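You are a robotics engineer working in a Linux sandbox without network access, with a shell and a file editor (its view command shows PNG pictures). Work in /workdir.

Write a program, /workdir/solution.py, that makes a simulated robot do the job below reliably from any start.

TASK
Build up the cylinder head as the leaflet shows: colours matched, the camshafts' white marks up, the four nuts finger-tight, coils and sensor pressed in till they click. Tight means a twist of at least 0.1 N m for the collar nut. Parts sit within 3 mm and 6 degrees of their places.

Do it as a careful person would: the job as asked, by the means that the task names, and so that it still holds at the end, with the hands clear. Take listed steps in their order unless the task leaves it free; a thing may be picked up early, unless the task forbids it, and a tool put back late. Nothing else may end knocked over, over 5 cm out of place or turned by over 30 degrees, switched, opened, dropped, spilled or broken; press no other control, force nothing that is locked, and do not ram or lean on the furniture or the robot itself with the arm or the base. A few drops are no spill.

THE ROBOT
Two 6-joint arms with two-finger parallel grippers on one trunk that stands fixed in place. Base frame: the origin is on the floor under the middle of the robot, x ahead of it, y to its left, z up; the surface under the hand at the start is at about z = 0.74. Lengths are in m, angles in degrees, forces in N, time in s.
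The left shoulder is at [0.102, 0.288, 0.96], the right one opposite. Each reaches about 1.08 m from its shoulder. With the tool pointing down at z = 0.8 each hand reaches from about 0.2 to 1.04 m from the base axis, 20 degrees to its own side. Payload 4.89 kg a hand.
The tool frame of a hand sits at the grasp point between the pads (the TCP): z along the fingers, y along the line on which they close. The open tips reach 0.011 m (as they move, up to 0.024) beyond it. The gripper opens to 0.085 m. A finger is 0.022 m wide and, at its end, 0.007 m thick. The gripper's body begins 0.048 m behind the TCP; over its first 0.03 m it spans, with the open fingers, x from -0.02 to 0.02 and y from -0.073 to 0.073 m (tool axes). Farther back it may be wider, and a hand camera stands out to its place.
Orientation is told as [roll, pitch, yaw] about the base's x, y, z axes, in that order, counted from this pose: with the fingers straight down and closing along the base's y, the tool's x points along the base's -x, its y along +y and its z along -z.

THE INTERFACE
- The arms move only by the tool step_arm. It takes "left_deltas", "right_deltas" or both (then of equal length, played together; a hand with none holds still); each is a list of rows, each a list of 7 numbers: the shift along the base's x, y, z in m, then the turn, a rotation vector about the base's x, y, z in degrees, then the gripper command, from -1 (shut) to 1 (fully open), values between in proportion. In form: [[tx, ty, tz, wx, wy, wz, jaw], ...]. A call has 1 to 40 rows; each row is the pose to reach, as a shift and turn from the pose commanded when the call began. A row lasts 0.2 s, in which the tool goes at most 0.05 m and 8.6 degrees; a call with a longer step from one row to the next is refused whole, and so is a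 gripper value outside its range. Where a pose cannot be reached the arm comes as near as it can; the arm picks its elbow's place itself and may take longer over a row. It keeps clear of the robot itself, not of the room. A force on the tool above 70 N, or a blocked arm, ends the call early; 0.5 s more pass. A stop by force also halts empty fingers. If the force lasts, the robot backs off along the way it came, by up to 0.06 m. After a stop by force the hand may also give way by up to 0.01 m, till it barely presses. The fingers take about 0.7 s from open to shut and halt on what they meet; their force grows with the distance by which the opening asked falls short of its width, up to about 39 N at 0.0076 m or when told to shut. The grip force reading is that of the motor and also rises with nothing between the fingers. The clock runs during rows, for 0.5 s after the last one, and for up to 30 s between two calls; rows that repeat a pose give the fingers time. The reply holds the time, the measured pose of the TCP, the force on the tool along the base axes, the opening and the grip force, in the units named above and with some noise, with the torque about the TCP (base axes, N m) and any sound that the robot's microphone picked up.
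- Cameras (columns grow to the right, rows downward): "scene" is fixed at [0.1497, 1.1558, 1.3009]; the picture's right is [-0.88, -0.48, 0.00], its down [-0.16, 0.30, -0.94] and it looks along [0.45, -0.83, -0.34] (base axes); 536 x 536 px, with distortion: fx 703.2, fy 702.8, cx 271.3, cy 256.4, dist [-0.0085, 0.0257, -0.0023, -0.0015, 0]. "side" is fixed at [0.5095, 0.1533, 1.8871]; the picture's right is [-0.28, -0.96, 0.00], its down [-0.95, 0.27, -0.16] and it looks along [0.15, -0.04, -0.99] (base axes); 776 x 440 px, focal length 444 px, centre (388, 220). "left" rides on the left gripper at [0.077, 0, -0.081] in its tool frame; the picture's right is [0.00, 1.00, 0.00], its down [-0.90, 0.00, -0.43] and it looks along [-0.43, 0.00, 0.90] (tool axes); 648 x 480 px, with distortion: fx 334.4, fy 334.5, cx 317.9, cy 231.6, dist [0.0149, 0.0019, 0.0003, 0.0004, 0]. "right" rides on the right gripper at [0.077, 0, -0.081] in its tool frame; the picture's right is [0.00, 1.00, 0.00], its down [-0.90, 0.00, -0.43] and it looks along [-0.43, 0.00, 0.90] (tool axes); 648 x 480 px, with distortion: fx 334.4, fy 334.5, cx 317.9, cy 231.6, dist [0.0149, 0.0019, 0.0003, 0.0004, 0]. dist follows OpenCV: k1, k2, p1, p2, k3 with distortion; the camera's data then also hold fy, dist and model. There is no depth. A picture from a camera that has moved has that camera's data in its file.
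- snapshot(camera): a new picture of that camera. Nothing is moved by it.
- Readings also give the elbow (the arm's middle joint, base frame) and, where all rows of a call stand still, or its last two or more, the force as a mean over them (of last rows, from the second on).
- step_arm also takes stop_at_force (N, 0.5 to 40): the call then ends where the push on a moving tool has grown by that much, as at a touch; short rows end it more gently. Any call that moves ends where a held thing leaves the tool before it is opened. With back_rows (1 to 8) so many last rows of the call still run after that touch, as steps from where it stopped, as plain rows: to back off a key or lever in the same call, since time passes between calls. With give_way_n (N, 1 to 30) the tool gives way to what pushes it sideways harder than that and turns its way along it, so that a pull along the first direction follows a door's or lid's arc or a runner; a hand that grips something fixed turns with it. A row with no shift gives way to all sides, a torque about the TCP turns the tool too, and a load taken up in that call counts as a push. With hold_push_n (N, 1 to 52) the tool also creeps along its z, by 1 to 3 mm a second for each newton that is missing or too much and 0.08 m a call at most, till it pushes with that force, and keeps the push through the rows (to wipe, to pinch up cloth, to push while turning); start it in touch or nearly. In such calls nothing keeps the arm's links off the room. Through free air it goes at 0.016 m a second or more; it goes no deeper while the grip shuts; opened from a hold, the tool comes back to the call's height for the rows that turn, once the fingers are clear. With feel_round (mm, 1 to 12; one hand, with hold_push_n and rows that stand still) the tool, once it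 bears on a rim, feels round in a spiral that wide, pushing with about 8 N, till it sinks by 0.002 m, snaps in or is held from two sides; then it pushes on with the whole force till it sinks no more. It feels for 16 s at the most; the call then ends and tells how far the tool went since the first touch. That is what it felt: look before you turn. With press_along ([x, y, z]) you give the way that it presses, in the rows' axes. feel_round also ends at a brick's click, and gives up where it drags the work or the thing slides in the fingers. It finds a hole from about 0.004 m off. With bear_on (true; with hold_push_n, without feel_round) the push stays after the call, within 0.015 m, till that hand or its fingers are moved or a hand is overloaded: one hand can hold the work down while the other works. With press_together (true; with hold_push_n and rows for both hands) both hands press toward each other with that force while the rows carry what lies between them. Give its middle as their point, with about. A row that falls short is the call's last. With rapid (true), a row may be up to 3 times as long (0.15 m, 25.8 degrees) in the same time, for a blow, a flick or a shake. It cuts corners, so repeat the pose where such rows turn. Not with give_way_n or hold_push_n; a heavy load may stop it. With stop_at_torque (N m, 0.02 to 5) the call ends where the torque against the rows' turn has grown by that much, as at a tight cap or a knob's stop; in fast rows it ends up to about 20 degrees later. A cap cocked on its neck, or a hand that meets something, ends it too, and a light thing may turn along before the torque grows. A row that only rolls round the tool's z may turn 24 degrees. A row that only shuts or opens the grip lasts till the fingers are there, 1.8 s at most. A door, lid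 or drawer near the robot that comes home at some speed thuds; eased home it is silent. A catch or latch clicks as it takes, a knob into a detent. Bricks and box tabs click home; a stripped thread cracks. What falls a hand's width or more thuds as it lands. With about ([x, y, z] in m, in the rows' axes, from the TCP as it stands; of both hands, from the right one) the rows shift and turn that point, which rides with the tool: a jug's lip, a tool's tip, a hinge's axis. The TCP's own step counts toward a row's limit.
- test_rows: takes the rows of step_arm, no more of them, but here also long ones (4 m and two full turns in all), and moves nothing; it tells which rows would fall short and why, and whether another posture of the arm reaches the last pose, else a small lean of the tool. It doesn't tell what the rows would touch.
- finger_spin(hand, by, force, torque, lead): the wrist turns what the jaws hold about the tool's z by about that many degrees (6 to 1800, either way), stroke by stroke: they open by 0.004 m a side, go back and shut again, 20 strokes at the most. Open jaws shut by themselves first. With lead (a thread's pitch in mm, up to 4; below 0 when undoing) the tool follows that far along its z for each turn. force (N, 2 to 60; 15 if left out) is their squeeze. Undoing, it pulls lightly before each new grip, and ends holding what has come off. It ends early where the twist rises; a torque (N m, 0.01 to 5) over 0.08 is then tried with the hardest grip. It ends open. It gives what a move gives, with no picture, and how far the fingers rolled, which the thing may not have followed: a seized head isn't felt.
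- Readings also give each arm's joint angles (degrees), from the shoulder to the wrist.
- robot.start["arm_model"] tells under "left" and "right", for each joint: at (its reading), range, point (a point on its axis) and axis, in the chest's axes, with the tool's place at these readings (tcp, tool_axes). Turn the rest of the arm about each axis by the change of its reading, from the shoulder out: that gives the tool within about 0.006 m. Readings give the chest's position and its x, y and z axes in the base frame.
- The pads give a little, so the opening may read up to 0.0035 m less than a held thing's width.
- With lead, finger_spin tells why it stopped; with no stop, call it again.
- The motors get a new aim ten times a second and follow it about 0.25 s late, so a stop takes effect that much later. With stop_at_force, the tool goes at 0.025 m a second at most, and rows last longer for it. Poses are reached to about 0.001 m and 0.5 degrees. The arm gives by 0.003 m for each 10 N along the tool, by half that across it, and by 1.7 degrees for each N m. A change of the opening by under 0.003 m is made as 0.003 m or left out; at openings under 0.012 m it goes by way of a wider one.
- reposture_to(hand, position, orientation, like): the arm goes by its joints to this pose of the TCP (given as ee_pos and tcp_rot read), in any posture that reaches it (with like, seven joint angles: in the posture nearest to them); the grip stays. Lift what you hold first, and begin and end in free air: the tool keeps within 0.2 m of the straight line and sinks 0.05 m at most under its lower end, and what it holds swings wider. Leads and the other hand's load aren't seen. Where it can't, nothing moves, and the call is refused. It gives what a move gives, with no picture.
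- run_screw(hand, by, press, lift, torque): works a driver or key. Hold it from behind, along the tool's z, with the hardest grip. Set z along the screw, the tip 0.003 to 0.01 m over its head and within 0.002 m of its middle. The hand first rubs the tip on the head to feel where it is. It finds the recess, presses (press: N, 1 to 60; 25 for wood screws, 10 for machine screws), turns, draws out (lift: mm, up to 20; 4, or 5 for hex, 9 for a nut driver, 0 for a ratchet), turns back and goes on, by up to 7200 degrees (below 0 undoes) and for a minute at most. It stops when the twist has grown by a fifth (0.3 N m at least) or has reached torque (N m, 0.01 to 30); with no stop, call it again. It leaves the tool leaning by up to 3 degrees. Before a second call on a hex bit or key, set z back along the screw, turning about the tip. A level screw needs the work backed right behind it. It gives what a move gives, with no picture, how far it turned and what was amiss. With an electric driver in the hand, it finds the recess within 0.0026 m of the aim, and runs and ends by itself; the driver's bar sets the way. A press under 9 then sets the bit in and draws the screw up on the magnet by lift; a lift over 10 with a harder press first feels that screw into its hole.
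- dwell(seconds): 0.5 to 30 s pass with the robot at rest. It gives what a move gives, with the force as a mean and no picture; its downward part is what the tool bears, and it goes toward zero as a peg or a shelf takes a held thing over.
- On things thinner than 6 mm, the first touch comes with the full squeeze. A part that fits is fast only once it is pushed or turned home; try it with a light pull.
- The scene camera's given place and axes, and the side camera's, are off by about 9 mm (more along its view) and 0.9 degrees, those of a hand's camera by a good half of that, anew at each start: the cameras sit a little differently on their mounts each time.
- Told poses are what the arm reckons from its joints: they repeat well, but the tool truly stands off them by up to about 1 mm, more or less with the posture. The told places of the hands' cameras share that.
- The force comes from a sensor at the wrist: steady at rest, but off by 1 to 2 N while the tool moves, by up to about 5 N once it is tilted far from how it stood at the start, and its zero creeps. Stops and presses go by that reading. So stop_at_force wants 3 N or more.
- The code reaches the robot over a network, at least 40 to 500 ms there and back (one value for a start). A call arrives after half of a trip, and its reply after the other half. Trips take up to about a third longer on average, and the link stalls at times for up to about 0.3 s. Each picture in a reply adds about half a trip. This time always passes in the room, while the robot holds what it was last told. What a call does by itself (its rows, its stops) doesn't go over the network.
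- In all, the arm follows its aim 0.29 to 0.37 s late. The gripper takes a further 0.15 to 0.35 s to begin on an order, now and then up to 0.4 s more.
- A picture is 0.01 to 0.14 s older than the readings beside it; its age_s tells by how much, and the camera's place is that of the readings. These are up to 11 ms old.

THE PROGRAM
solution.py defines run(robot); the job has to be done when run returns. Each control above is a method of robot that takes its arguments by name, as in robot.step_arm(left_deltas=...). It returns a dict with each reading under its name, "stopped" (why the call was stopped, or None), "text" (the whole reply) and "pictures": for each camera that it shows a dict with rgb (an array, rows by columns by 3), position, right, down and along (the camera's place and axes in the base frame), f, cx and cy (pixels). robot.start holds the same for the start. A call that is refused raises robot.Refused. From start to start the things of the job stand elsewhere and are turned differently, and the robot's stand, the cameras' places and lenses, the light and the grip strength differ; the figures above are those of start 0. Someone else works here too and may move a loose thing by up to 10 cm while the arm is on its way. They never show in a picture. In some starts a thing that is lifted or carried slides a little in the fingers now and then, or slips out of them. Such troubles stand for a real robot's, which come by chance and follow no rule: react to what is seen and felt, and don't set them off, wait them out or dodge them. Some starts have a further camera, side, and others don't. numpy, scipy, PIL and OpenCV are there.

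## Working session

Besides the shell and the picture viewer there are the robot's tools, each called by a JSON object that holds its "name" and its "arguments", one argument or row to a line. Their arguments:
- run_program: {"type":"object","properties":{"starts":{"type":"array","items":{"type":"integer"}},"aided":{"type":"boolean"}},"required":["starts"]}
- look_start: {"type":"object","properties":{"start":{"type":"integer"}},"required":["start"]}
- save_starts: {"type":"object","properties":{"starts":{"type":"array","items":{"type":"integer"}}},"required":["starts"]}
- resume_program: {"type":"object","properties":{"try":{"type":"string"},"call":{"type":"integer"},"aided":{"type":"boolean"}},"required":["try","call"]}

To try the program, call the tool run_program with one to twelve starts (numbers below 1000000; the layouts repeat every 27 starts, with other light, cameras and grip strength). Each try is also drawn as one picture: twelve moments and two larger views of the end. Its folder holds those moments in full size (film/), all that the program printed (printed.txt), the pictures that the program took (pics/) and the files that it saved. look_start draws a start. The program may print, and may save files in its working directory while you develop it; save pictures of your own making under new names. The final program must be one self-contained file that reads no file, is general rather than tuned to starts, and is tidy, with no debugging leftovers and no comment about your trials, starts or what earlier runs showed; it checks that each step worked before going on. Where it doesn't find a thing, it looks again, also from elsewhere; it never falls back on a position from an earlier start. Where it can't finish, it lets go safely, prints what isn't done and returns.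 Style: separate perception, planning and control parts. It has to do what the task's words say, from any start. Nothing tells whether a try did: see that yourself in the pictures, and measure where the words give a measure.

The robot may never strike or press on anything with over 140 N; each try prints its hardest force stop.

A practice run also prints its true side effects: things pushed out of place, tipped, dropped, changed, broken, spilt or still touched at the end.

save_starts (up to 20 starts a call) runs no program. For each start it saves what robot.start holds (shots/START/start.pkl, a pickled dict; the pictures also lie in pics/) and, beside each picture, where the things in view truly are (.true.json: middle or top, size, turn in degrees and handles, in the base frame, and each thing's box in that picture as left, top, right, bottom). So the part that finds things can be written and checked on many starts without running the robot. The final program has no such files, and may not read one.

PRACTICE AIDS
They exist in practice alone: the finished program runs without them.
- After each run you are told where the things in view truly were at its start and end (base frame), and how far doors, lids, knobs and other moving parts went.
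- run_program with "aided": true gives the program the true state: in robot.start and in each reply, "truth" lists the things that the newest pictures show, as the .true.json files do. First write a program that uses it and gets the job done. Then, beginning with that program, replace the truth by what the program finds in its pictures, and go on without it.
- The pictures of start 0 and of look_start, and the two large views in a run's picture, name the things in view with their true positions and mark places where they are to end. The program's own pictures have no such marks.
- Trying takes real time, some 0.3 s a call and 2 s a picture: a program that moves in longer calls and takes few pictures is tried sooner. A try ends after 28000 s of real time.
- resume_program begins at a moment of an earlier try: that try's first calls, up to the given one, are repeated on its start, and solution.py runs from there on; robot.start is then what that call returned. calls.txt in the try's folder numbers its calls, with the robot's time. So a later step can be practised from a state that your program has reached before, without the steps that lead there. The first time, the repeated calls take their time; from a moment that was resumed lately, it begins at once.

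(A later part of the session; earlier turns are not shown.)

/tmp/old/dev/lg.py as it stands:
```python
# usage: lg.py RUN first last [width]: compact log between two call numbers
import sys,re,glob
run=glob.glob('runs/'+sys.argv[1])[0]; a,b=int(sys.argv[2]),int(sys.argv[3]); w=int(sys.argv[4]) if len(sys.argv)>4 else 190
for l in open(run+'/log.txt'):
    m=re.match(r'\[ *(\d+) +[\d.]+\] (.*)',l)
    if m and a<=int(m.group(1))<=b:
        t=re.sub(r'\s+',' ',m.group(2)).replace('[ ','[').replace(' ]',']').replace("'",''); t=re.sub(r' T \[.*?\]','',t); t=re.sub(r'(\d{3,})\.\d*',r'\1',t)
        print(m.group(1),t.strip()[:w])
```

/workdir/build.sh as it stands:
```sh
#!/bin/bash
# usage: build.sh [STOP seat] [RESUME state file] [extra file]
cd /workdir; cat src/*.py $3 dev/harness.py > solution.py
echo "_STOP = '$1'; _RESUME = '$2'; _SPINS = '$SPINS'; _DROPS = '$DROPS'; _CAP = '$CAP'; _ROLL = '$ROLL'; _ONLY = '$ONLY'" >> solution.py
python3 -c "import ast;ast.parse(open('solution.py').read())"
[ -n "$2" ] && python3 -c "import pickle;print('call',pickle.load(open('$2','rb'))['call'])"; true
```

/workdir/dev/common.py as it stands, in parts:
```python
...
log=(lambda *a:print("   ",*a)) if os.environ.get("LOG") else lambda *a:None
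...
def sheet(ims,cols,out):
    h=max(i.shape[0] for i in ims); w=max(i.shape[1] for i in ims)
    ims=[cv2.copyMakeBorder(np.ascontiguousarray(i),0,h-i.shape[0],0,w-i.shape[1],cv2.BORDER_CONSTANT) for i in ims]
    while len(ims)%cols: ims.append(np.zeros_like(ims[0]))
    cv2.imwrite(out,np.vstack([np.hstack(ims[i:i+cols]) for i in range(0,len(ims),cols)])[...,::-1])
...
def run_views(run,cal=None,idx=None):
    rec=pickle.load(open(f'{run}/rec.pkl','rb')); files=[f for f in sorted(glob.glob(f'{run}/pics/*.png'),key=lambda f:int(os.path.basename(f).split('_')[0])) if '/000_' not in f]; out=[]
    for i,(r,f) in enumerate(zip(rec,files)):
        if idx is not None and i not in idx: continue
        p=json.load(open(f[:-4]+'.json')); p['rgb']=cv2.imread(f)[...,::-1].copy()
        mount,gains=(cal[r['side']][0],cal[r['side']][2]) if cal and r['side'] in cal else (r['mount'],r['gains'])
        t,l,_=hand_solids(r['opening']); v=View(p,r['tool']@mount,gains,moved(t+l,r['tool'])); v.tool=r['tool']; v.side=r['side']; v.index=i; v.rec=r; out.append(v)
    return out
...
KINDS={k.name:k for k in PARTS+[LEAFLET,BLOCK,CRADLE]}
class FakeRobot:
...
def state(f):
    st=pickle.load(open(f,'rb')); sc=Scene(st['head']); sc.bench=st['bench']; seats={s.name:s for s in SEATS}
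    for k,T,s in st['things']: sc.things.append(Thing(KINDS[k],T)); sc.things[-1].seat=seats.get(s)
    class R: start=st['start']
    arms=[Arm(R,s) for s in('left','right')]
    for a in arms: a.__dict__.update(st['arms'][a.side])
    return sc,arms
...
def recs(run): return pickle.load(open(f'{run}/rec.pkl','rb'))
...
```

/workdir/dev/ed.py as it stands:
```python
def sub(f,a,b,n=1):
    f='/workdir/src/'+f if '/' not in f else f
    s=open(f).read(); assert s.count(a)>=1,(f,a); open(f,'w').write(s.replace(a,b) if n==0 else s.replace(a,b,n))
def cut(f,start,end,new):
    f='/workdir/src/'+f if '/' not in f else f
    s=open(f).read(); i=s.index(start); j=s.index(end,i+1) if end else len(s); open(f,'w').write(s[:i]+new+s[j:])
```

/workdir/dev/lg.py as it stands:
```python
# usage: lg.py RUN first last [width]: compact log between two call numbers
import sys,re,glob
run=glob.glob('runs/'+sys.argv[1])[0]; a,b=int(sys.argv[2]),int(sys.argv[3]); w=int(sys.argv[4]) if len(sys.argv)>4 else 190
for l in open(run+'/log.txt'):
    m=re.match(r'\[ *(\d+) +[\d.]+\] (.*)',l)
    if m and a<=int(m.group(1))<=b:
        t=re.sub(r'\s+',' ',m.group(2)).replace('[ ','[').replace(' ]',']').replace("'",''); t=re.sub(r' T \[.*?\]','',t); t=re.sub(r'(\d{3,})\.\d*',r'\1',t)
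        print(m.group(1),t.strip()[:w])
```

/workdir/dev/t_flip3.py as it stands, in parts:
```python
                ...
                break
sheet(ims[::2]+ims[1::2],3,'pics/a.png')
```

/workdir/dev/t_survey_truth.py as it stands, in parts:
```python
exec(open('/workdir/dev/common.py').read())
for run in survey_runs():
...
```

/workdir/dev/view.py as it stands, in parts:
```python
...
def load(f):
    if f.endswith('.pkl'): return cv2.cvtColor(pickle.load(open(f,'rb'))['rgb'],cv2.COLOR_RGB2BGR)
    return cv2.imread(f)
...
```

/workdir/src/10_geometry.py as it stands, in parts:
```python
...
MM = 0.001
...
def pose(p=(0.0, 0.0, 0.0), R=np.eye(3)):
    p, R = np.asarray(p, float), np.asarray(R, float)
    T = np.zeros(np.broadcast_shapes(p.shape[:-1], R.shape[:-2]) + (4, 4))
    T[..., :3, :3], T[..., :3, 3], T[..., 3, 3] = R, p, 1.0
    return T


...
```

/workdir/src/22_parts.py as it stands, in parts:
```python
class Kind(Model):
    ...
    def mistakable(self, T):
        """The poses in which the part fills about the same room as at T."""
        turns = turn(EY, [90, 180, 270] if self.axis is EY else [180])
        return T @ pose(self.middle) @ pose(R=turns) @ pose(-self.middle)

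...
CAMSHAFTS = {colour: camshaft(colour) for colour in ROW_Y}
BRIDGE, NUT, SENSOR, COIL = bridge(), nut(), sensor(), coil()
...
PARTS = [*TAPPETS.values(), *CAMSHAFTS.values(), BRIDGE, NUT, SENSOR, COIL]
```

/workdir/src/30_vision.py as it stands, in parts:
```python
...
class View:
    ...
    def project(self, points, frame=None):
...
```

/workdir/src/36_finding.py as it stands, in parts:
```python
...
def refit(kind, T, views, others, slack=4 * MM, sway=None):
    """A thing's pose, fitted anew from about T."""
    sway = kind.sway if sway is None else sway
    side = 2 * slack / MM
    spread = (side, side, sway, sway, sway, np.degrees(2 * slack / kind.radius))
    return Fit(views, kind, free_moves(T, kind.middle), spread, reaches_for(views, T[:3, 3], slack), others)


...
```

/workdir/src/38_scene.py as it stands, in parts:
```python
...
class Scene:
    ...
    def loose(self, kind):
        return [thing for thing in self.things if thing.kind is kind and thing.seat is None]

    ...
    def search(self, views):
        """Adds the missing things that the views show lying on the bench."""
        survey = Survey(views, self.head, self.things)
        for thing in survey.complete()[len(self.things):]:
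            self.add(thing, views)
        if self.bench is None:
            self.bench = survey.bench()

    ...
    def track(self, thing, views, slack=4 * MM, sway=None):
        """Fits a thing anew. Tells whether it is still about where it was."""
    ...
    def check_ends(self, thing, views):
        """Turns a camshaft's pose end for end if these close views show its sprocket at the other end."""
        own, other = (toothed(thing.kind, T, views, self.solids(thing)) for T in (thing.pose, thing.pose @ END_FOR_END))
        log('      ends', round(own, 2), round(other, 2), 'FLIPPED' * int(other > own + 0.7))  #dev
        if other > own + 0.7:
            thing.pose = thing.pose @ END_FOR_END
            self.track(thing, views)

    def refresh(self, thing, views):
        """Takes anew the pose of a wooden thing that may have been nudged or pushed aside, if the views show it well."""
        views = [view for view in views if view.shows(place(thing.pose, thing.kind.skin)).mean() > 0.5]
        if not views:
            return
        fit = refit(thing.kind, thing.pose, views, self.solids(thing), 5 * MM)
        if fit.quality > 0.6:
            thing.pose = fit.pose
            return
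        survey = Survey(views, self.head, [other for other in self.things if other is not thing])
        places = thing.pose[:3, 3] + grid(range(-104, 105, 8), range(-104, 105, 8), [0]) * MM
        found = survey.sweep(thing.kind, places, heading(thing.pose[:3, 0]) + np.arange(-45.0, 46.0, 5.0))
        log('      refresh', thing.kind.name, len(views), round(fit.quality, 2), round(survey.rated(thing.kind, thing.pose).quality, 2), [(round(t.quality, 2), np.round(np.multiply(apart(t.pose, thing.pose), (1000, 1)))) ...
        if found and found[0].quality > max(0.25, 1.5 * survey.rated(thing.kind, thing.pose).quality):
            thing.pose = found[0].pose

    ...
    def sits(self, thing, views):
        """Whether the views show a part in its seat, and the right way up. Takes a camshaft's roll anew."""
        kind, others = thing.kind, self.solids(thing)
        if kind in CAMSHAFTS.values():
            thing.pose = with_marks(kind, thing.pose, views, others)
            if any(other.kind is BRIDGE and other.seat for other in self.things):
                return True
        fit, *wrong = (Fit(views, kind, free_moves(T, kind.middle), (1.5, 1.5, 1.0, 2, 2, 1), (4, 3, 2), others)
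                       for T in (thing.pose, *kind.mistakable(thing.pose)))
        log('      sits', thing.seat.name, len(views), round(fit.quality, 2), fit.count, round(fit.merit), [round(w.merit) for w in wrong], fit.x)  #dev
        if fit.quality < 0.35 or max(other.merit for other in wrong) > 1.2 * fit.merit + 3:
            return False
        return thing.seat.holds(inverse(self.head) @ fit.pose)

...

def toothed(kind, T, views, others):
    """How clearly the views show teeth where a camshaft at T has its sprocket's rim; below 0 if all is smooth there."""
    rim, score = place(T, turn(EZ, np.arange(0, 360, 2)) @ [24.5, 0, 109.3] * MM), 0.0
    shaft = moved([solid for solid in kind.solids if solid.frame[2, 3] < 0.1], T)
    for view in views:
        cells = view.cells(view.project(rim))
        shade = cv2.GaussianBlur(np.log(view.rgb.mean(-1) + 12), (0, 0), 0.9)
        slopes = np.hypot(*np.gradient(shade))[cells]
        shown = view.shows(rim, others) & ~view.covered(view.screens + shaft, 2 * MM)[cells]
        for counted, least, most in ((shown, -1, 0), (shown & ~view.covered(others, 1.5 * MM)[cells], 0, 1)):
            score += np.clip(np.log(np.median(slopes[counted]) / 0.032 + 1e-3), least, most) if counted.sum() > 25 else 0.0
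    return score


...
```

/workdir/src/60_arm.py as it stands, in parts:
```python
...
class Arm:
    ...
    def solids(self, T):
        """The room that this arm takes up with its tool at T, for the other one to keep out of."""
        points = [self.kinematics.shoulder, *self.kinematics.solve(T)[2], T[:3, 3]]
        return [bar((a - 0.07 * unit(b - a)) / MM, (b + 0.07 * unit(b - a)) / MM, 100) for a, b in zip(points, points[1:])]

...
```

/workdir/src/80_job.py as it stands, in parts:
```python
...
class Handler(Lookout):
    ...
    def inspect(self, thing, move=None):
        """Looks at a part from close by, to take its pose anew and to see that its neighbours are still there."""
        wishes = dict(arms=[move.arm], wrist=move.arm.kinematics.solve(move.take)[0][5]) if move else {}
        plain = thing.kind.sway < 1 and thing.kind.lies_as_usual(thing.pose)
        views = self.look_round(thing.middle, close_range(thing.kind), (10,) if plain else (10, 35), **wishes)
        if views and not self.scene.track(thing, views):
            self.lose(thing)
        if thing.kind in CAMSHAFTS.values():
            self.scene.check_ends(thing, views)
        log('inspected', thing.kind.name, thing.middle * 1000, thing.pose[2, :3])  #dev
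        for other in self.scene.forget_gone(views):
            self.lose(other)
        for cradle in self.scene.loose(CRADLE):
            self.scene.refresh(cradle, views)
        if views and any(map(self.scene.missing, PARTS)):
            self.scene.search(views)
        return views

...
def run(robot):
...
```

```bash
cd /workdir && python3 dev/lg.py 028_start241 336 350 420 | cut -c1-420; echo; python3 dev/lg.py 028_start244 186 232 170 | grep -v '\. look'
```

```text
336 . r 1 [705 -213 877] [-8.2 11.6 99.4] F [0. 0.5 -0.2] w 36.4 0.0
337 . r 5 [736 -240 806] [-0.3 0.8 91.5] F [-0.3 -0.4 0.4] w 36.4 0.0
338 . look right 88
338 track bridge 1 0.92 86 [0.09 0.16 0.1 0.12 -0.03 0.09]
338 track bridge 2 0.91 172 [-0.03 -0.03 -0.06 0.02 -0.08 -0.03]
338 last look [0.08 0.15 0.03]
339 . r 7 {stop_at_force: 5} [736 -240 777] [-0.6 0.4 91.5] F [-0.4 -0.3 0.4] w 36.4 0.1
340 . r 1 [736 -240 777] [-0.6 0.4 91.5] F [-0.4 -0.3 0.6] w 20.0 42.5
341 . r 5 {stop_at_force: 30} [736 -240 789] [-0.6 0.4 91.5] F [-0.5 -0.5 -1.6] w 20.0 42.7
342 . r 23 [815 -115 902] [0.1 0. 0.3] F [-0.5 -0.5 -1.1] w 20.0 42.9
343 . look right 89
343 in hand [0.24 -0.17 0.13 0.01 -0.57 -0.01] q 0.69 67 29 wide [0.22 -0.16 0.57 0.05 -1.01 0.01] 0.69 67 30
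343 head seen off by [-0.3 0.4 0.17]
344 . r 2 [815 -114 897] [-0.1 0.7 0.3] F [0.1 -0.8 -0.9] w 20.0 43.0
345 . r 19 {stop_at_force: 6.0} [815 -115 893] [-0.1 0.7 0.2] F [-0.1 -0.6 -1.4] w 20.0 42.7 stopped in row 6 (right hand): the force on the tool changed by as much as was asked; the commanded pose now lies on the rows line, as far along as the tool got
345 lowered [0.39 -0.2 27.67] [-0.1 -0.6 -1.4]
346 . r 3 {hold_push_n: 10, press_along: [0, 0, -1], feel_round: 2.5} [812 -115 865] [0.5 1.4 0.4] F [-3.1 0.3 0.6] w 20.0 42.6 the right tool went since the first touch: [-0.0027, -0.0005, -0.0012] | stops so far: 1, the hardest at 70 N | stopped in row 3 (right hand): the force on the tool passed its limit at 70 N (the readings are from after the stop); the commanded pose is now the measured one
346 FELT ROUND [-2.61 -0.7 -0.23] [-3.1 0.3 0.6] False
347 . r 1 [813 -115 864] [0.6 0.8 0.4] F [-0.2 -0.6 0.1] w 24.4 0.0 stops so far: 1, the hardest at 70 N
348 . r 4 [813 -115 909] [0.6 0.8 0.4] F [0. -0.5 -0.5] w 24.4 0.0 stops so far: 1, the hardest at 70 N
349 . look right 90
349 sits bridge 2 1 0.83 72 42 [40, 13, 21] [0.12 -0.22 0.05 0.21 -0.55 0.21]
350 . r 1 [813 -115 909] [0.6 0.8 0.4] F [0. -0.5 -0.6] w 85.3 0.1 stops so far: 1, the hardest at 70 N

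186 . l 6 [584 66.8 848] [-6. -12.7 -19.3] F [0.5 -0.4 0.2] w 84.8 0.0
187 track red tappet 2 0.73 96 [0.31 1.11 -0.11 -0.02 -0.27 -5.78]
187 inspected red tappet [583 52.63 752] [-0. 0. -1.]
187 == red tappet 3 left cost 5.9 final False lean 45 45 to [1. 0. 0.]
188 . l 1 [584 66.8 848] [-5.9 -12.7 -19.3] F [0.5 -0.4 0.1] w 41.3 0.0
189 . l 7 [569 59.7 802] [0.4 -45.3 -28.4] F [0.5 -0.4 1.] w 41.3 0.0
190 track red tappet 1 0.83 50 [1.12 -0.59 -0.23 -0.17 0. 1.55]
190 track red tappet 3 0.58 144 [-0.94 0.71 0.31 0.05 -0.23 -17.52]
190 last look [0.12 0.06 0.09]
191 . l 7 {stop_at_force: 5} [569 59.8 767] [0.3 -45.3 -28.4] F [0.7 -0.2 0.8] w 41.3 0.0
192 . l 1 [569 59.8 767] [0.3 -45.3 -28.9] F [0.4 -0.8 1.4] w 25.0 37.2
193 . l 5 {stop_at_force: 30} [569 59.8 779] [0.3 -45.2 -28.9] F [0.4 -0.6 0.7] w 25.0 36.9
194 . l 23 [544 30.2 780] [0.4 45.1 90.3] F [0.1 0.9 -1.] w 25.0 36.8
195 in hand [0. -0. 0.4 0. 0.26 -0.02] q 0.47 29 6 wide [0.17 -0. 2.52 -0. 0.38 -0.08] 0.7 29 13
195 SLID [0.17 -0. 2.52 -0. 0.38 -0.08]
196 . l 1 [544 29.8 775] [0.2 44.6 90.2] F [0.5 1. -0.5] w 25.0 36.5
197 . l 12 {stop_at_force: 3.5} [544 29.9 768] [0.2 44.6 90.2] F [0.5 0.5 0.3] w 25.0 36.7 stopped in row 9 (left hand): the force on the tool changed by as much as was asked
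198 . l 1 [544 29.9 768] [0.2 44.6 90.2] F [0.2 0.7 -0.1] w 30.4 0.1
199 . l 4 [544 30.2 813] [0.2 44.6 90.2] F [0.5 1.2 -0.7] w 30.4 0.1
200 . l 1 [544 30.2 813] [0.2 44.6 90.2] F [0.5 1.2 -0.7] w 84.8 0.0
201 . l 18 [643 129 841] [-10. 9.9 -1.] F [-0.1 0.1 0.2] w 84.8 0.0
203 . l 9 [594 73.7 841] [25.7 -11.3 -22.9] F [0. -1.3 0.7] w 84.8 0.0
204 track red tappet 2 0.7 97 [0.67 1.29 -0.45 -0.22 0.09 1.51]
204 inspected red tappet [610 110 751] [0. -0. -1.]
204 == red tappet 3 left cost 5.7 final False lean 45 45 to [1. 0. 0.]
205 . l 1 [594 73.8 841] [25.7 -11.3 -22.8] F [0.1 -1.3 0.8] w 41.6 0.1
206 . l 8 [594 112 802] [0. -45. -10.7] F [0.3 -1.6 1.2] w 41.6 0.1
207 track red tappet 1 0.8 49 [1.03 -0.03 0.16 0.07 -0.08 -2.58]
207 track red tappet 3 0.66 146 [-1.08 -0.01 0.3 -0.15 -0.06 14.72]
207 last look [-0.09 0.06 0.47]
208 . l 7 {stop_at_force: 5} [594 112 767] [0. -45. -10.7] F [0.1 -1.5 1.1] w 41.6 0.1
209 . l 1 [593 112 767] [0. -45. -10.7] F [0.2 -1.4 1.1] w 25.0 37.1
210 . l 5 {stop_at_force: 30} [593 112 779] [0. -44.9 -10.7] F [0.5 -1.1 0.] w 25.0 36.8
211 . l 16 [619 233 779] [-0.2 44.9 -0.1] F [-0.7 0.6 -1.3] w 25.0 37.1
212 in hand [-0.19 -0.02 0.39 0. -0.07 -0.01] q 0.69 29 13 wide [0.12 0.05 2.46 -0.02 -0.97 -0.3] 0.84 29 17
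213 . l 1 [618 233 773] [-0.2 44.8 -0.1] F [-0.4 1. -1.1] w 25.0 37.0
214 . l 12 {stop_at_force: 3.5} [619 233 767] [-0.2 44.9 -0.1] F [-0.6 1.4 -0.2] w 25.0 36.7 stopped in row 8 (left hand): the force on the tool changed by as much as was ask
215 . l 1 [618 233 767] [-0.1 45.1 0.] F [-0.5 0.5 -0.9] w 30.4 0.0
216 . l 4 [619 233 813] [-0.1 45.1 0.] F [-1. 0.8 -1.7] w 30.4 0.1
217 . l 1 [619 233 812] [-0.1 45.1 0.] F [-1. 1.2 -1.8] w 85.1 0.0
218 . l 23 [551 -46.1 827] [5.3 27.6 -78.7] F [-0.4 -1.2 1.1] w 85.1 0.0
220 . l 9 [557 24.8 847] [-7.1 -11.8 -59.3] F [0. -0.4 -0.7] w 85.1 0.1
221 track red tappet 2 0.77 100 [3.59 0.06 1.01 0.15 0. 1.08]
221 inspected red tappet [548 14.38 751] [1. 0. -0.]
221 == red tappet 3 left cost 5.9 final False lean 45 45 to [0. 0. 1.]
222 . l 1 [557 24.7 847] [-7. -11.8 -59.3] F [0.1 -0.4 -0.5] w 40.6 0.2
223 . l 12 [548 -2.4 802] [0.1 45.3 -88.8] F [0.2 -1.3 0.8] w 40.6 0.0
224 track red tappet 1 0.65 50 [0.1 -0.19 0.07 0.07 0. -0.54]
224 track red tappet 3 0.74 150 [-0.07 0.14 0.13 0.19 0. 0.08]
224 last look [0.13 -0.04 0.25]
225 . l 7 {stop_at_force: 5} [548 -2. 766] [0.1 45.3 -89.2] F [0. -1.3 1.1] w 40.6 0.0
226 . l 1 [548 -2. 766] [0.1 45.3 -89.3] F [0.3 -1.2 1.] w 25.0 36.8
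227 . l 5 {stop_at_force: 30} [548 -1.9 778] [0.1 45.3 -89.3] F [0.2 -1.3 0.1] w 25.0 36.7
228 . l 18 [528 78.2 778] [0.1 -45.1 -15.2] F [0.4 -0.8 1.] w 25.0 37.3
229 in hand [0.31 -0. 0.08 0.05 -0.57 0.] q 0.83 29 17 wide [-0.08 0.14 0.49 0.09 3.04 -0.05] 0.83 30 18
230 . l 1 [528 77.6 772] [0.1 -44.5 -15.2] F [1.2 -0.8 0.8] w 25.0 36.5
231 . l 12 {stop_at_force: 3.5} [529 77.8 767] [0.1 -44.6 -15.2] F [0.8 -1.3 1.6] w 25.0 37.1 stopped in row 7 (left hand): the force on the tool changed by as much as was as
232 . l 1 [528 77.8 767] [0.1 -44.5 -15.2] F [0.5 -1. 0.7] w 30.4 0.1
```

```bash
cd /workdir && python3 dev/lg.py 028_start244 232 345 130 | grep -v '^[0-9]* \. ' | grep -v 'last look\|in hand'; grep -n 'def press' -A12 src/60_arm.py; sed -n '346,347p' runs/028_start241/calls.txt | cut -c1-300; grep -h 'FELT ROUND' runs/02[3-8]*/log.txt | wc -l; grep -l 'passed its limit' runs/02[1-8]*/log.txt
```

```text
236 track red tappet 1 0.55 62 [-0.18 0.37 -0. 0.08 -0.19 -0.13]
236 inspected red tappet [544 74.48 752] [0.01 0. 1.]
236 == red tappet 3 left cost 0.4 final True lean 0 0 to [0. 0. 1.]
239 track red tappet 1 0.4 62 [-0.6 -0.33 0. 0.01 -0.01 -1.67]
246 CANDIDATE red tappet [544 73.94 751] [-0. 0.01 -1.] 0.75
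250 track red tappet 2 0.86 98 [0.16 0.32 -0.32 -1.39 -2.2 0.24]
250 FOUND red tappet [544 74.01 751] [-0. -0.01 -1.] 0.81 stage 0
250 TROUBLE a red tappet was not where it had been
254 track red tappet 2 0.65 96 [-0.26 -0.1 -0.23 -0.09 0.3 -5.23]
254 inspected red tappet [543 73.91 751] [0. -0.01 -1.]
254 == red tappet 3 left cost 6.0 final False lean 45 45 to [1. 0. 0.]
257 track red tappet 1 0.61 49 [2.42 -0.98 0.18 0.26 0.2 -5.08]
257 track red tappet 3 0.62 146 [-2.74 1.08 0.39 -0.1 -0.06 7.42]
272 track red tappet 2 0.77 100 [0.78 -0.09 -0.07 -0.32 0. -0.57]
272 inspected red tappet [545 13.93 752] [1. 0. 0.01]
272 == red tappet 3 left cost 5.8 final False lean 45 45 to [0. 0. 1.]
275 track red tappet 1 0.57 50 [-0.11 0.1 -0.19 -0.08 0. 0.7]
275 track red tappet 3 0.7 150 [0.04 -0.11 -0.02 -0.33 0. -0.31]
287 track red tappet 1 0.92 62 [-0.47 -0.33 0. 0.1 -0.21 -1.32]
287 inspected red tappet [544 74.17 752] [0. -0. 1.]
287 == red tappet 3 left cost 0.4 final True lean 0 0 to [0. 0. 1.]
290 track red tappet 1 0.75 62 [-0.33 0.3 0.01 0.03 -0.06 -0.64]
290 track red tappet 2 0.8 124 [0.41 -0.11 -0.47 0.2 -0.24 1.66]
295 head seen off by [0.17 0.02 0.06]
300 lowered [-0.44 0.28 0.55] [0.1 -0.1 0.5]
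303 sits red tappet 3 1 0.81 54 30 [16] [-0.04 0.02 0.81 -1.8 -0.83 0.]
303 #### STATE before red tappet 4 call 303 real 753
308 track red tappet 2 0.46 111 [-0.14 -1.45 -0.06 0. -0.21 0.28]
308 inspected red tappet [604 232 752] [1. -0. -0.01]
308 == red tappet 4 left cost 5.8 final False lean 45 45 to [0. 0. 1.]
311 track red tappet 1 0.37 62 [3.29 0.18 0.01 0. -0.15 2.13]
318 CANDIDATE red tappet [604 232 752] [1. 0. 0.02] 0.63
322 track red tappet 2 0.78 122 [0.03 0.21 -0.42 0.02 -0.29 0.04]
322 FOUND red tappet [604 232 752] [1. 0. 0.02] 0.73 stage 0
322 TROUBLE a red tappet was not where it had been
326 track red tappet 2 0.68 98 [-0.12 -0.27 -0.36 0. -0.08 -0.27]
326 inspected red tappet [604 232 752] [1. 0. 0.02]
326 == red tappet 4 left cost 5.7 final False lean 44 45 to [0. 0. 1.]
329 track red tappet 1 0.52 50 [-0.04 0.34 -0.14 -0. 0.05 0.73]
329 track red tappet 3 0.64 148 [0.1 -0.19 -0.04 0. -0.12 -0.92]
341 track red tappet 1 0.9 62 [-0.92 -0.17 0. -0.03 0.18 0.69]
341 inspected red tappet [663 234 752] [-0. -0. 1.]
341 == red tappet 4 left cost 0.4 final True lean 0 0 to [0. 0. 1.]
344 track red tappet 1 0.66 62 [-0.3 0.24 -0.01 -0.05 -0.08 -2.16]
344 track red tappet 2 0.75 124 [0.26 -0.16 -0.26 0.02 -0. -0.33]
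97:    def press(self, force, rows=3, **options):
98-        """Pushes straight down with this force."""
99-        return self.follow(self.aim[None], hold=rows - 1, hold_push_n=force, press_along=[0, 0, -1], **options)
100-
101-    def spin(self, angle, **options):
102-        """Turns what the fingers hold, stroke by stroke. Gives how far, and whether the twist stopped it."""
103-        try:
104-            reply = self.robot.finger_spin(hand=self.side, by=angle, lead=np.sign(angle) * THREAD_PITCH / MM, **options)
105-        except self.robot.Refused as refusal:
106-            return 0.0, str(refusal)
107-        self.take_in(reply)
108-        self.asked = self.opening
109-        return reply["fingers rolled"], reply["stopped"]
346 842.9 s step_arm
347 844.4 s step_arm
39
runs/025_start204/log.txt
runs/028_start241/log.txt
```

```bash
cd /workdir && cat > /tmp/q.py <<'E'
exec(open('dev/common.py').read())
ims=[]; run='runs/028_start244'; R=recs(run)
for call,p in ((187,(583,52,752)),(190,(583,52,752)),(195,(544,14,758)),(204,(610,110,752)),(219,(548,14,752)),(221,(548,14,752)),(224,(548,14,752)),(236,(544,74,752)),(272,(545,14,752)),(287,(544,74,752))):
    i=[k for k,r in enumerate(R) if r['call']<=call][-1]
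    v=run_views(run,None,[i])[0]; c=v.project(np.array([p])*MM)[0].astype(int)
    P=cv2.copyMakeBorder(v.raw,150,150,150,150,cv2.BORDER_CONSTANT)[c[1]+70:c[1]+230,c[0]+70:c[0]+230].copy()
    P=cv2.resize(P,None,fx=1.6,fy=1.6,interpolation=cv2.INTER_CUBIC); cv2.putText(P,str(R[i]['call']),(3,15),0,0.5,(255,255,0)); ims.append(P)
sheet(ims,5,'pics/a.png')
E
python3 /tmp/q.py
```

```text
(no output)
```

View /workdir/pics/a.png

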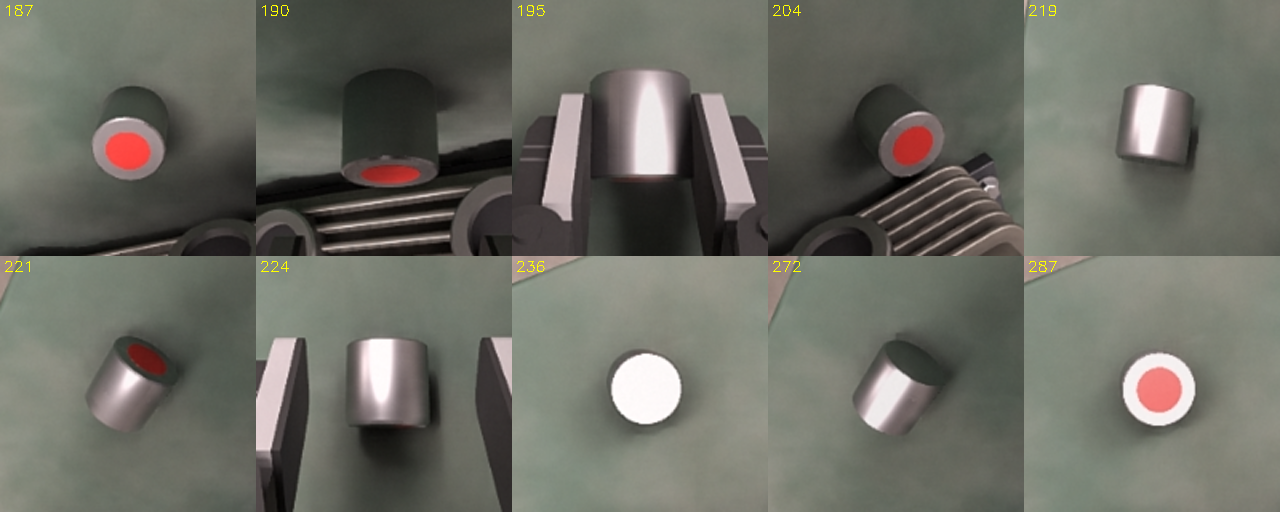

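```bash
cd /workdir && cat > dev/t_wayup.py <<'E'
exec(open('/workdir/dev/common.py').read())
import re
def one(run):
    R=recs(run); L=open(run+'/log.txt').read().splitlines(); out=[]
    S=sorted(((pickle.load(open(f,'rb'))['call'],f) for f in glob.glob(run+'/state_*.pkl')))
    for call,f in S:
        for j,l in enumerate(L):
            m=re.match(r'\s*(\d+)\s+inspected (.*?) \[([^\]]*)\]',l)
            if m and int(m[1])>call: break
        else: continue
        c=int(m[1]); kind=KINDS[m[2]]; p=np.array(m[3].split(),float)*MM
        if kind not in PARTS or kind in CAMSHAFTS.values(): continue
        nv=int(re.search(r'track .*? (\d) ',L[j-1])[1]) if 'track' in L[j-1] else 0
        sc,arms=state(f); T=[t for t in sc.loose(kind) if np.linalg.norm(t.middle-p)<0.008]
        if not T or not nv: continue
        idx=[k for k,r in enumerate(R) if r['call']<=c][-nv:]; V=run_views(run,None,idx); t=T[0]
        if not sc.track(t,V): continue
        fits=[refit(kind,P,V,sc.solids(t),2*MM) for P in (t.pose,*kind.mistakable(t.pose))]
        out.append((run[5:],c,kind.name,nv,round(t.pose[2,2],1),round(fits[0].quality,2),round(fits[0].merit,1),round(max(f.merit for f in fits[1:]),1)))
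    return out
from multiprocessing import Pool
runs=sorted(r for r in glob.glob('runs/02[5678]_*') if os.path.exists(r+'/state_bluetappet1.pkl'))
A=sum(Pool(2).map(one,runs,1),[]); pickle.dump(A,open('/tmp/wayup.pkl','wb')); print(len(A))
for k in KINDS:
    B=sorted([a for a in A if a[2]==k],key=lambda a:-(a[7]-a[6])/max(abs(a[6]),10))
    for b in B[:4]: print(*b)
E
grep -n 'merit' src/30_vision.py; sed -n 1,3p runs/028_start244/log.txt | cut -c1-80; time python3 dev/t_wayup.py
```

```text
177:        self.merit = self.support - 0.25 * self.count
[  1    3.6]     .  l 13  [ 328.2  688.  1180.1] [-0.2 -0.1 44.8] F [-0.3 -0.7  
[  2    7.6]     .  r 14  [ 327.8 -689.  1179.2] [  0.   -0.2 -45.1] F [-0.5  0.
[  3   13.4]     .  r 23  [ 706.5  -34.5 1139.7] [-2.5 13.6 80. ] F [ 0.2 -0.7  
0
real	0m3.515s
user	0m1.366s
sys	0m1.858s
```

```bash
cd /workdir && grep -m2 inspected runs/028_start244/log.txt && sed -i "s|m=re.match(r'.*',l)|m=re.match(r'\\\\[\\\\s*(\\\\d+) .*?inspected (.*?) +\\\\[([^\\\\]]*)\\\\]',l)|" dev/t_wayup.py && grep -n 're.match' dev/t_wayup.py && time python3 dev/t_wayup.py
```

```text
[ 64  215.3] inspected blue tappet [585.06 -13.84 751.99] [0. 0. 1.]
[ 83  257.7] inspected blue tappet [649.47 197.78 751.92] [ 0. -0.  1.]
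8:            m=re.match(r'\[\s*(\d+) .*?inspected (.*?) +\[([^\]]*)\]',l)
798
025_start201 134 blue tappet 1 1.0 0.82 35.5 30.5
028_start242 64 blue tappet 1 1.0 0.75 31.2 25.5
027_start231 101 blue tappet 1 1.0 0.76 31.8 25.8
027_start223 47 blue tappet 1 1.0 0.81 34.8 26.8
028_start244 308 red tappet 2 -0.0 0.48 25.3 39.4
028_start244 187 red tappet 2 -1.0 0.73 45.6 69.6
025_start201 166 red tappet 1 1.0 0.74 30.4 24.3
025_start210 168 red tappet 1 1.0 0.75 31.0 24.2
026_start219 311 bridge 1 1.0 0.8 47.5 53.1
025_start211 254 bridge 1 1.0 0.85 51.5 52.3
027_start226 230 bridge 1 1.0 0.85 51.5 50.9
026_start222 257 bridge 1 1.0 0.92 57.5 55.7
028_start239 323 nut 1 1.0 0.88 37.2 24.2
028_start238 339 nut 1 1.0 0.9 38.2 19.8
027_start230 376 nut 1 1.0 0.96 40.0 20.7
028_start242 368 nut 1 1.0 0.88 36.5 18.0
027_start231 397 sensor 2 0.0 0.82 115.3 29.5
028_start236 427 sensor 2 0.0 0.7 89.0 21.1
026_start217 376 sensor 2 -0.0 0.71 86.9 19.2
027_start220 422 sensor 2 -0.0 0.84 112.0 22.7
026_start218 572 coil 2 0.0 0.67 107.0 43.5
028_start239 479 coil 2 0.1 0.77 135.9 49.5
026_start217 469 coil 2 0.1 0.6 87.4 31.2
026_start213 417 coil 2 0.0 0.76 125.3 41.9
real	0m42.094s
user	1m17.302s
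sys	0m1.335s
```

```bash
cd /workdir && sed -n 95,179p src/30_vision.py && cat > /tmp/q.py <<'E'
exec(open('dev/common.py').read())
run='runs/028_start244'; R=recs(run); k=KINDS['red tappet']
for call in (236,239,287,290):
    i=[j for j,r in enumerate(R) if r['call']<=call][-1]; V=run_views(run,None,[i]); T=pose(np.array([544,74.2,740])*MM)
    fits=[refit(k,P,V,[],2*MM) for P in (T,*k.mistakable(T))]
    print(call,[(round(f.quality,2),f.count,round(f.merit,1)) for f in fits])
E
python3 /tmp/q.py
```

```text
def outline_points(outlines, eye):
    """Points, tangents, outward directions and cues of a model's outlines, as seen from the eye."""
    pieces = [outline.seen_from(eye) for outline in outlines]
    cues = [np.tile(outline.cue, (len(piece[0]), 1)) for outline, piece in zip(outlines, pieces)]
    return [np.concatenate(column) for column in zip(*pieces)] + [np.concatenate(cues)]


def find_edges(view, points, tangents, outwards, cues, reach):
    """Searches across an outline for the edge it makes in the picture.

    A cue is the colour direction in which the inside of the outline exceeds the outside, or zero
    for an edge of any kind. Gives the edge pixels, the outline's normals and the edges' contrast.
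    """
    pixels = view.project(points)
    along = unit(view.project(points + 1e-4 * tangents) - pixels)
    normals = np.stack([-along[:, 1], along[:, 0]], -1)
    normals *= np.where(dot(normals, view.project(points + 1e-4 * outwards) - pixels) < 0, -1.0, 1.0)[:, None]
    steps = np.arange(-np.ceil(2 * reach) - 3, np.ceil(2 * reach) + 4) / 2
    lines = pixels[:, None] + steps[:, None] * normals[:, None]
    colours = sum(view.sample(lines + side * along[:, None]) for side in (-1.2, 0.0, 1.2)) / 3
    colours = np.sqrt(np.maximum(colours, 0.0) + 10.0)
    drop, steps = colours[:, :-4] - colours[:, 4:], steps[2:-2]
    contrast = np.where(cues.any(1)[:, None], dot(drop, cues[:, None]), np.linalg.norm(drop, axis=-1))
    left, middle, right = contrast[:, :-2], contrast[:, 1:-1], contrast[:, 2:]
    peaks = np.where((middle >= left) & (middle > right), np.maximum(middle, 0.0), 0.0)
    best = np.argmax(np.sqrt(peaks) * np.exp(-0.5 * (steps[1:-1] / max(reach, 1.0)) ** 2), axis=1)
    left, middle, right, peak = (values[np.arange(len(points)), best] for values in (left, middle, right, peaks))
    offset = steps[1:-1][best] + 0.25 * np.clip((right - left) / np.maximum(2 * middle - left - right, 1e-6), -1, 1)
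    return pixels + offset[:, None] * normals, normals, peak


class Match:
    """The edges that one view shows of a model at about the pose T."""

    def __init__(self, view, model, T, reach, others=()):
        eye = place(inverse(T), view.eye)
        points, tangents, outwards, cues = outline_points(model.outlines, eye)
        seen = view.shows(place(T, points), others) & ~hidden(eye, points, model.solids, -0.3 * MM)
        self.view, self.points, R = view, points[seen], T[:3, :3]
        self.edges, self.normals, contrast = find_edges(
            view, place(T, self.points), tangents[seen] @ R.T, outwards[seen] @ R.T, cues[seen], reach)
        self.weights = np.clip((contrast - 0.15) / 0.6, 0.0, 1.0)

    def errors(self, T, frame=None):
        return dot(self.view.project(place(T, self.points), frame) - self.edges, self.normals)

    def agreement(self, T):
        within = max(0.8, 0.4 * MM / self.view.pixel_size(T[:3, 3]))
        return np.sum(self.weights * (np.abs(self.errors(T)) < within))


def robust_solve(errors_of, weights, spread, x, scale, rounds=3):
    """Gauss-Newton steps on pixel errors with outliers; spread is each unknown's prior about zero."""
    prior = np.diag(1.0 / np.asarray(spread, float) ** 2)
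    for _ in range(rounds):
        errors = errors_of(x)
        slopes = np.stack([errors_of(x + 0.01 * e) - errors for e in np.eye(len(x))], -1) / 0.01
        trust = weights / (1 + (errors / scale) ** 2) ** 2 / max(scale, 0.7) ** 2
        normal = slopes.T @ (slopes * trust[:, None]) + prior
        x = x - np.linalg.solve(normal, slopes.T @ (trust * errors) + prior @ x)
    return x


class Fit:
    """A model's pose, fitted to views. pose_of gives the pose for a vector of unknowns in mm and degrees."""

    def __init__(self, views, model, pose_of, spread, reaches=(5, 3, 2), others=(), start=0.0):
        self.x = np.zeros(len(spread)) + start
        for reach in reaches:
            matches = [Match(view, model, pose_of(self.x), reach, others) for view in views]

            def errors_of(x):
                T = pose_of(x)
                return np.concatenate([match.errors(T) for match in matches])

            weights = np.concatenate([match.weights for match in matches])
            self.x = robust_solve(errors_of, weights, spread, self.x, 0.45 * reach)
        self.pose = pose_of(self.x)
        self.count = len(weights)
        self.support = sum(match.agreement(self.pose) for match in matches)
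        self.quality = self.support / max(self.count, 10)
        self.merit = self.support - 0.25 * self.count


236 [(np.float64(0.56), 62, np.float64(19.5)), (np.float64(0.78), 46, np.float64(24.5))]
239 [(np.float64(0.46), 62, np.float64(13.0)), (np.float64(0.78), 49, np.float64(26.1))]
287 [(np.float64(0.92), 62, np.float64(41.5)), (np.float64(0.81), 47, np.float64(26.2))]
290 [(np.float64(0.74), 62, np.float64(30.6)), (np.float64(0.72), 49, np.float64(23.2))]
```

```bash
cd /workdir && cat > /tmp/q.py <<'E'
import re,glob,collections
D=collections.defaultdict(list)
for f in glob.glob('runs/02[3-8]_*/log.txt'):
    for l in open(f):
        m=re.search(r'\[\s*(\d+) .*sits (.*?)( \d)? (\d) ([\d.]+) (\d+) (-?\d+) \[([^\]]*)\]',l)
        if m: D[m[2]].append((max(map(int,m[8].split(',')))-int(m[7]),int(m[7]),float(m[5]),int(m[6]),int(m[4]),f[5:17],m[1]))
for k,v in D.items():
    v.sort(reverse=True); print(k,len(v)); [print('   ',*x) for x in v[:5]]
E
python3 /tmp/q.py
```

```text
blue tappet 568
    -4 24 0.7 54 1 027_start228 94
    -4 22 0.65 54 1 025_start210 84
    -4 21 0.64 54 1 023_start157 141
    -4 21 0.63 54 1 025_start204 137
    -4 20 0.61 54 1 028_start236 97
red tappet 568
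    -6 26 0.72 54 1 025_start201 198
    -6 24 0.69 54 1 027_start233 215
    -6 24 0.69 54 1 027_start225 158
    -7 23 0.67 54 1 023_start172 183
    -7 21 0.65 54 1 025_start211 167
blue camshaft 77
    -26 36 0.5 143 1 024_start191 257
    -27 44 0.56 141 1 026_start213 222
    -27 35 0.52 133 1 023_start172 225
    -29 47 0.62 126 1 028_start234 228
    -29 47 0.58 140 1 028_start242 249
red camshaft 76
    -22 35 0.5 137 1 027_start227 248
    -27 46 0.57 142 1 025_start203 343
    -27 36 0.53 129 1 025_start210 281
    -28 42 0.55 141 1 026_start217 248
    -30 42 0.61 118 1 024_start192 307
bridge 296
    5 11 0.42 67 1 026_start216 272
    4 36 0.74 73 1 025_start210 333
    0 44 0.92 65 1 026_start220 381
    0 38 0.8 69 1 026_start219 324
    -2 42 0.83 72 1 028_start241 349
sensor 140
    -13 29 0.84 49 1 025_start211 385
    -15 26 0.64 66 1 026_start222 373
    -15 25 0.76 49 1 025_start206 547
    -19 24 0.61 66 1 024_start200 408
    -19 21 0.57 66 1 026_start216 399
coil 279
    -2 22 0.72 46 1 026_start221 465
    -6 23 0.73 48 1 027_start224 536
    -12 22 0.71 48 1 026_start215 432
    -12 18 0.7 40 1 023_start154 544
    -12 18 0.69 40 1 027_start224 504
nut 280
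    0 25 0.62 68 2 024_start189 603
    -7 44 0.65 110 2 028_start239 532
    -8 26 0.48 113 2 026_start222 452
    -10 32 0.69 74 2 027_start229 472
    -11 40 0.61 110 2 023_start172 513
```

```bash
cd /workdir && cat > /tmp/e.py <<'E'
exec(open('dev/ed.py').read())
sub('38_scene.py','''    def refresh(self, thing, views):
''','''    def check_way_up(self, thing, views):
        """Turns a part's pose over if these close views show it the other way up."""
        fit, *others = (refit(thing.kind, T, views, self.solids(thing), 2 * MM) for T in (thing.pose, *thing.kind.mistakable(thing.pose)))
        other = max(others, key=lambda other: other.merit)
        if outdoes(thing.kind, other, fit):
            log('TURNED OVER', thing.kind.name, round(fit.merit), round(other.merit))  #dev
            thing.pose = other.pose

    def refresh(self, thing, views):
''')
sub('38_scene.py','max(other.merit for other in wrong) > 1.2 * fit.merit + 3:','any(outdoes(kind, other, fit) for other in wrong):')
sub('38_scene.py','''def toothed(kind''','''def outdoes(kind, other, fit):
    """Whether the fit of a look-alike pose is clearly the better one. It takes more for a bridge, whose sides differ little."""
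    return other.merit > fit.merit + (3 + 0.2 * fit.merit if kind is BRIDGE else 2)


def toothed(kind''')
sub('80_job.py','''            self.scene.check_ends(thing, views)
''','''            self.scene.check_ends(thing, views)
        elif views and thing.kind in PARTS:
            self.scene.check_way_up(thing, views)
''')
E
python3 /tmp/e.py; python3 - <<'E'
import pickle
A=pickle.load(open('/tmp/wayup.pkl','rb'))
print([a for a in A if a[7]>a[6]+(3+0.2*a[6] if a[2]=='bridge' else 2)])
E
cat dev/sum.py | head -30
```

```text
[('028_start244', 187, 'red tappet', 2, np.float64(-1.0), np.float64(0.73), np.float64(45.6), np.float64(69.6)), ('028_start244', 308, 'red tappet', 2, np.float64(-0.0), np.float64(0.48), np.float64(25.3), np.float64(39.4))]
# usage: sum.py [-v] RUN... : the troubles of runs, compactly
import sys,glob,re
verbose='-v' in sys.argv; args=[a for a in sys.argv[1:] if a!='-v']
for run in sorted(sum((glob.glob(f'runs/{a}*') for a in args),[]),key=lambda r:(r[5:8],int(r.split('start')[1]))):
    L=open(run+'/log.txt').read().split('\n'); print('=====',run[5:],'layout',int(run.split('start')[1])%27)
    seat=''; shown=''; out=[]; seen={}
    for l in L:
        m=re.search(r'STATE before (.*) call',l)
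        if m: seat=m.group(1)
        c=re.match(r'\[ *(\d+) ',l); c=c.group(1) if c else ''; t=l[l.find(']')+1:].strip()
        t=re.sub(r'\s+',' ',re.sub(r'(\d{2,})\.\d+',r'\1',t)).replace('[ ','[').replace(' ]',']')
        if t.startswith('. '):
            if not re.search(r'left the|slip|thud|REFUSED|fell|crack|passed its limit|blocked',l) or 'snap' in l: continue
            t=re.sub(r'; the commanded.*','',t[t.find(' w '):])[:130]; t='SLIP' if 'held thing left' in t else t
        elif re.search(r'did not get to its pose .stopped in row \d+ .\w+ hand.: the held|spun 2[0-3]\d\d.*twist|final False|found all',l) and not verbose: continue
        elif not re.search(r'TROUBLE|FORCED|SHOVE|DROP|MISSED|SLID|FOUND|CANDID|GAVE|TRUE UP|FELT|Error|Trouble|real time|found|spun|final False|ODD|DRAG',l): continue
        if not verbose and re.search('CANDID|not where it had|DROPPED|ODD',t): continue
        if not verbose and seen.get((seat,re.sub(r'[-\d. ]+','',t)),0)>=3: continue
        if seat!=shown: out.append('\n #'+seat+':'); shown=seat
        for k in ('blue ','red ','tappet ','camshaft ','bridge ','coil ','sensor '): t=t.replace(k,'') if k in seat+' ' and not t.startswith('FOUND') else t
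        key=re.sub(r'[-\d. ]+','',t)
        if not verbose and out and seen.get((seat,key),0)>=3: continue
        seen[seat,key]=seen.get((seat,key),0)+1
        out.append(f' <{c}> '+t[:130].replace('the twist at the wrist rose to the torque asked for','twist'))
    print(''.join(out))
```

```bash
cd /workdir && sed -i "s/|ODD|DRAG'/|ODD|DRAG|TURNED|FLIPPED'/" dev/sum.py && CAP=4200 ./build.sh
```

```text
(no output)
```

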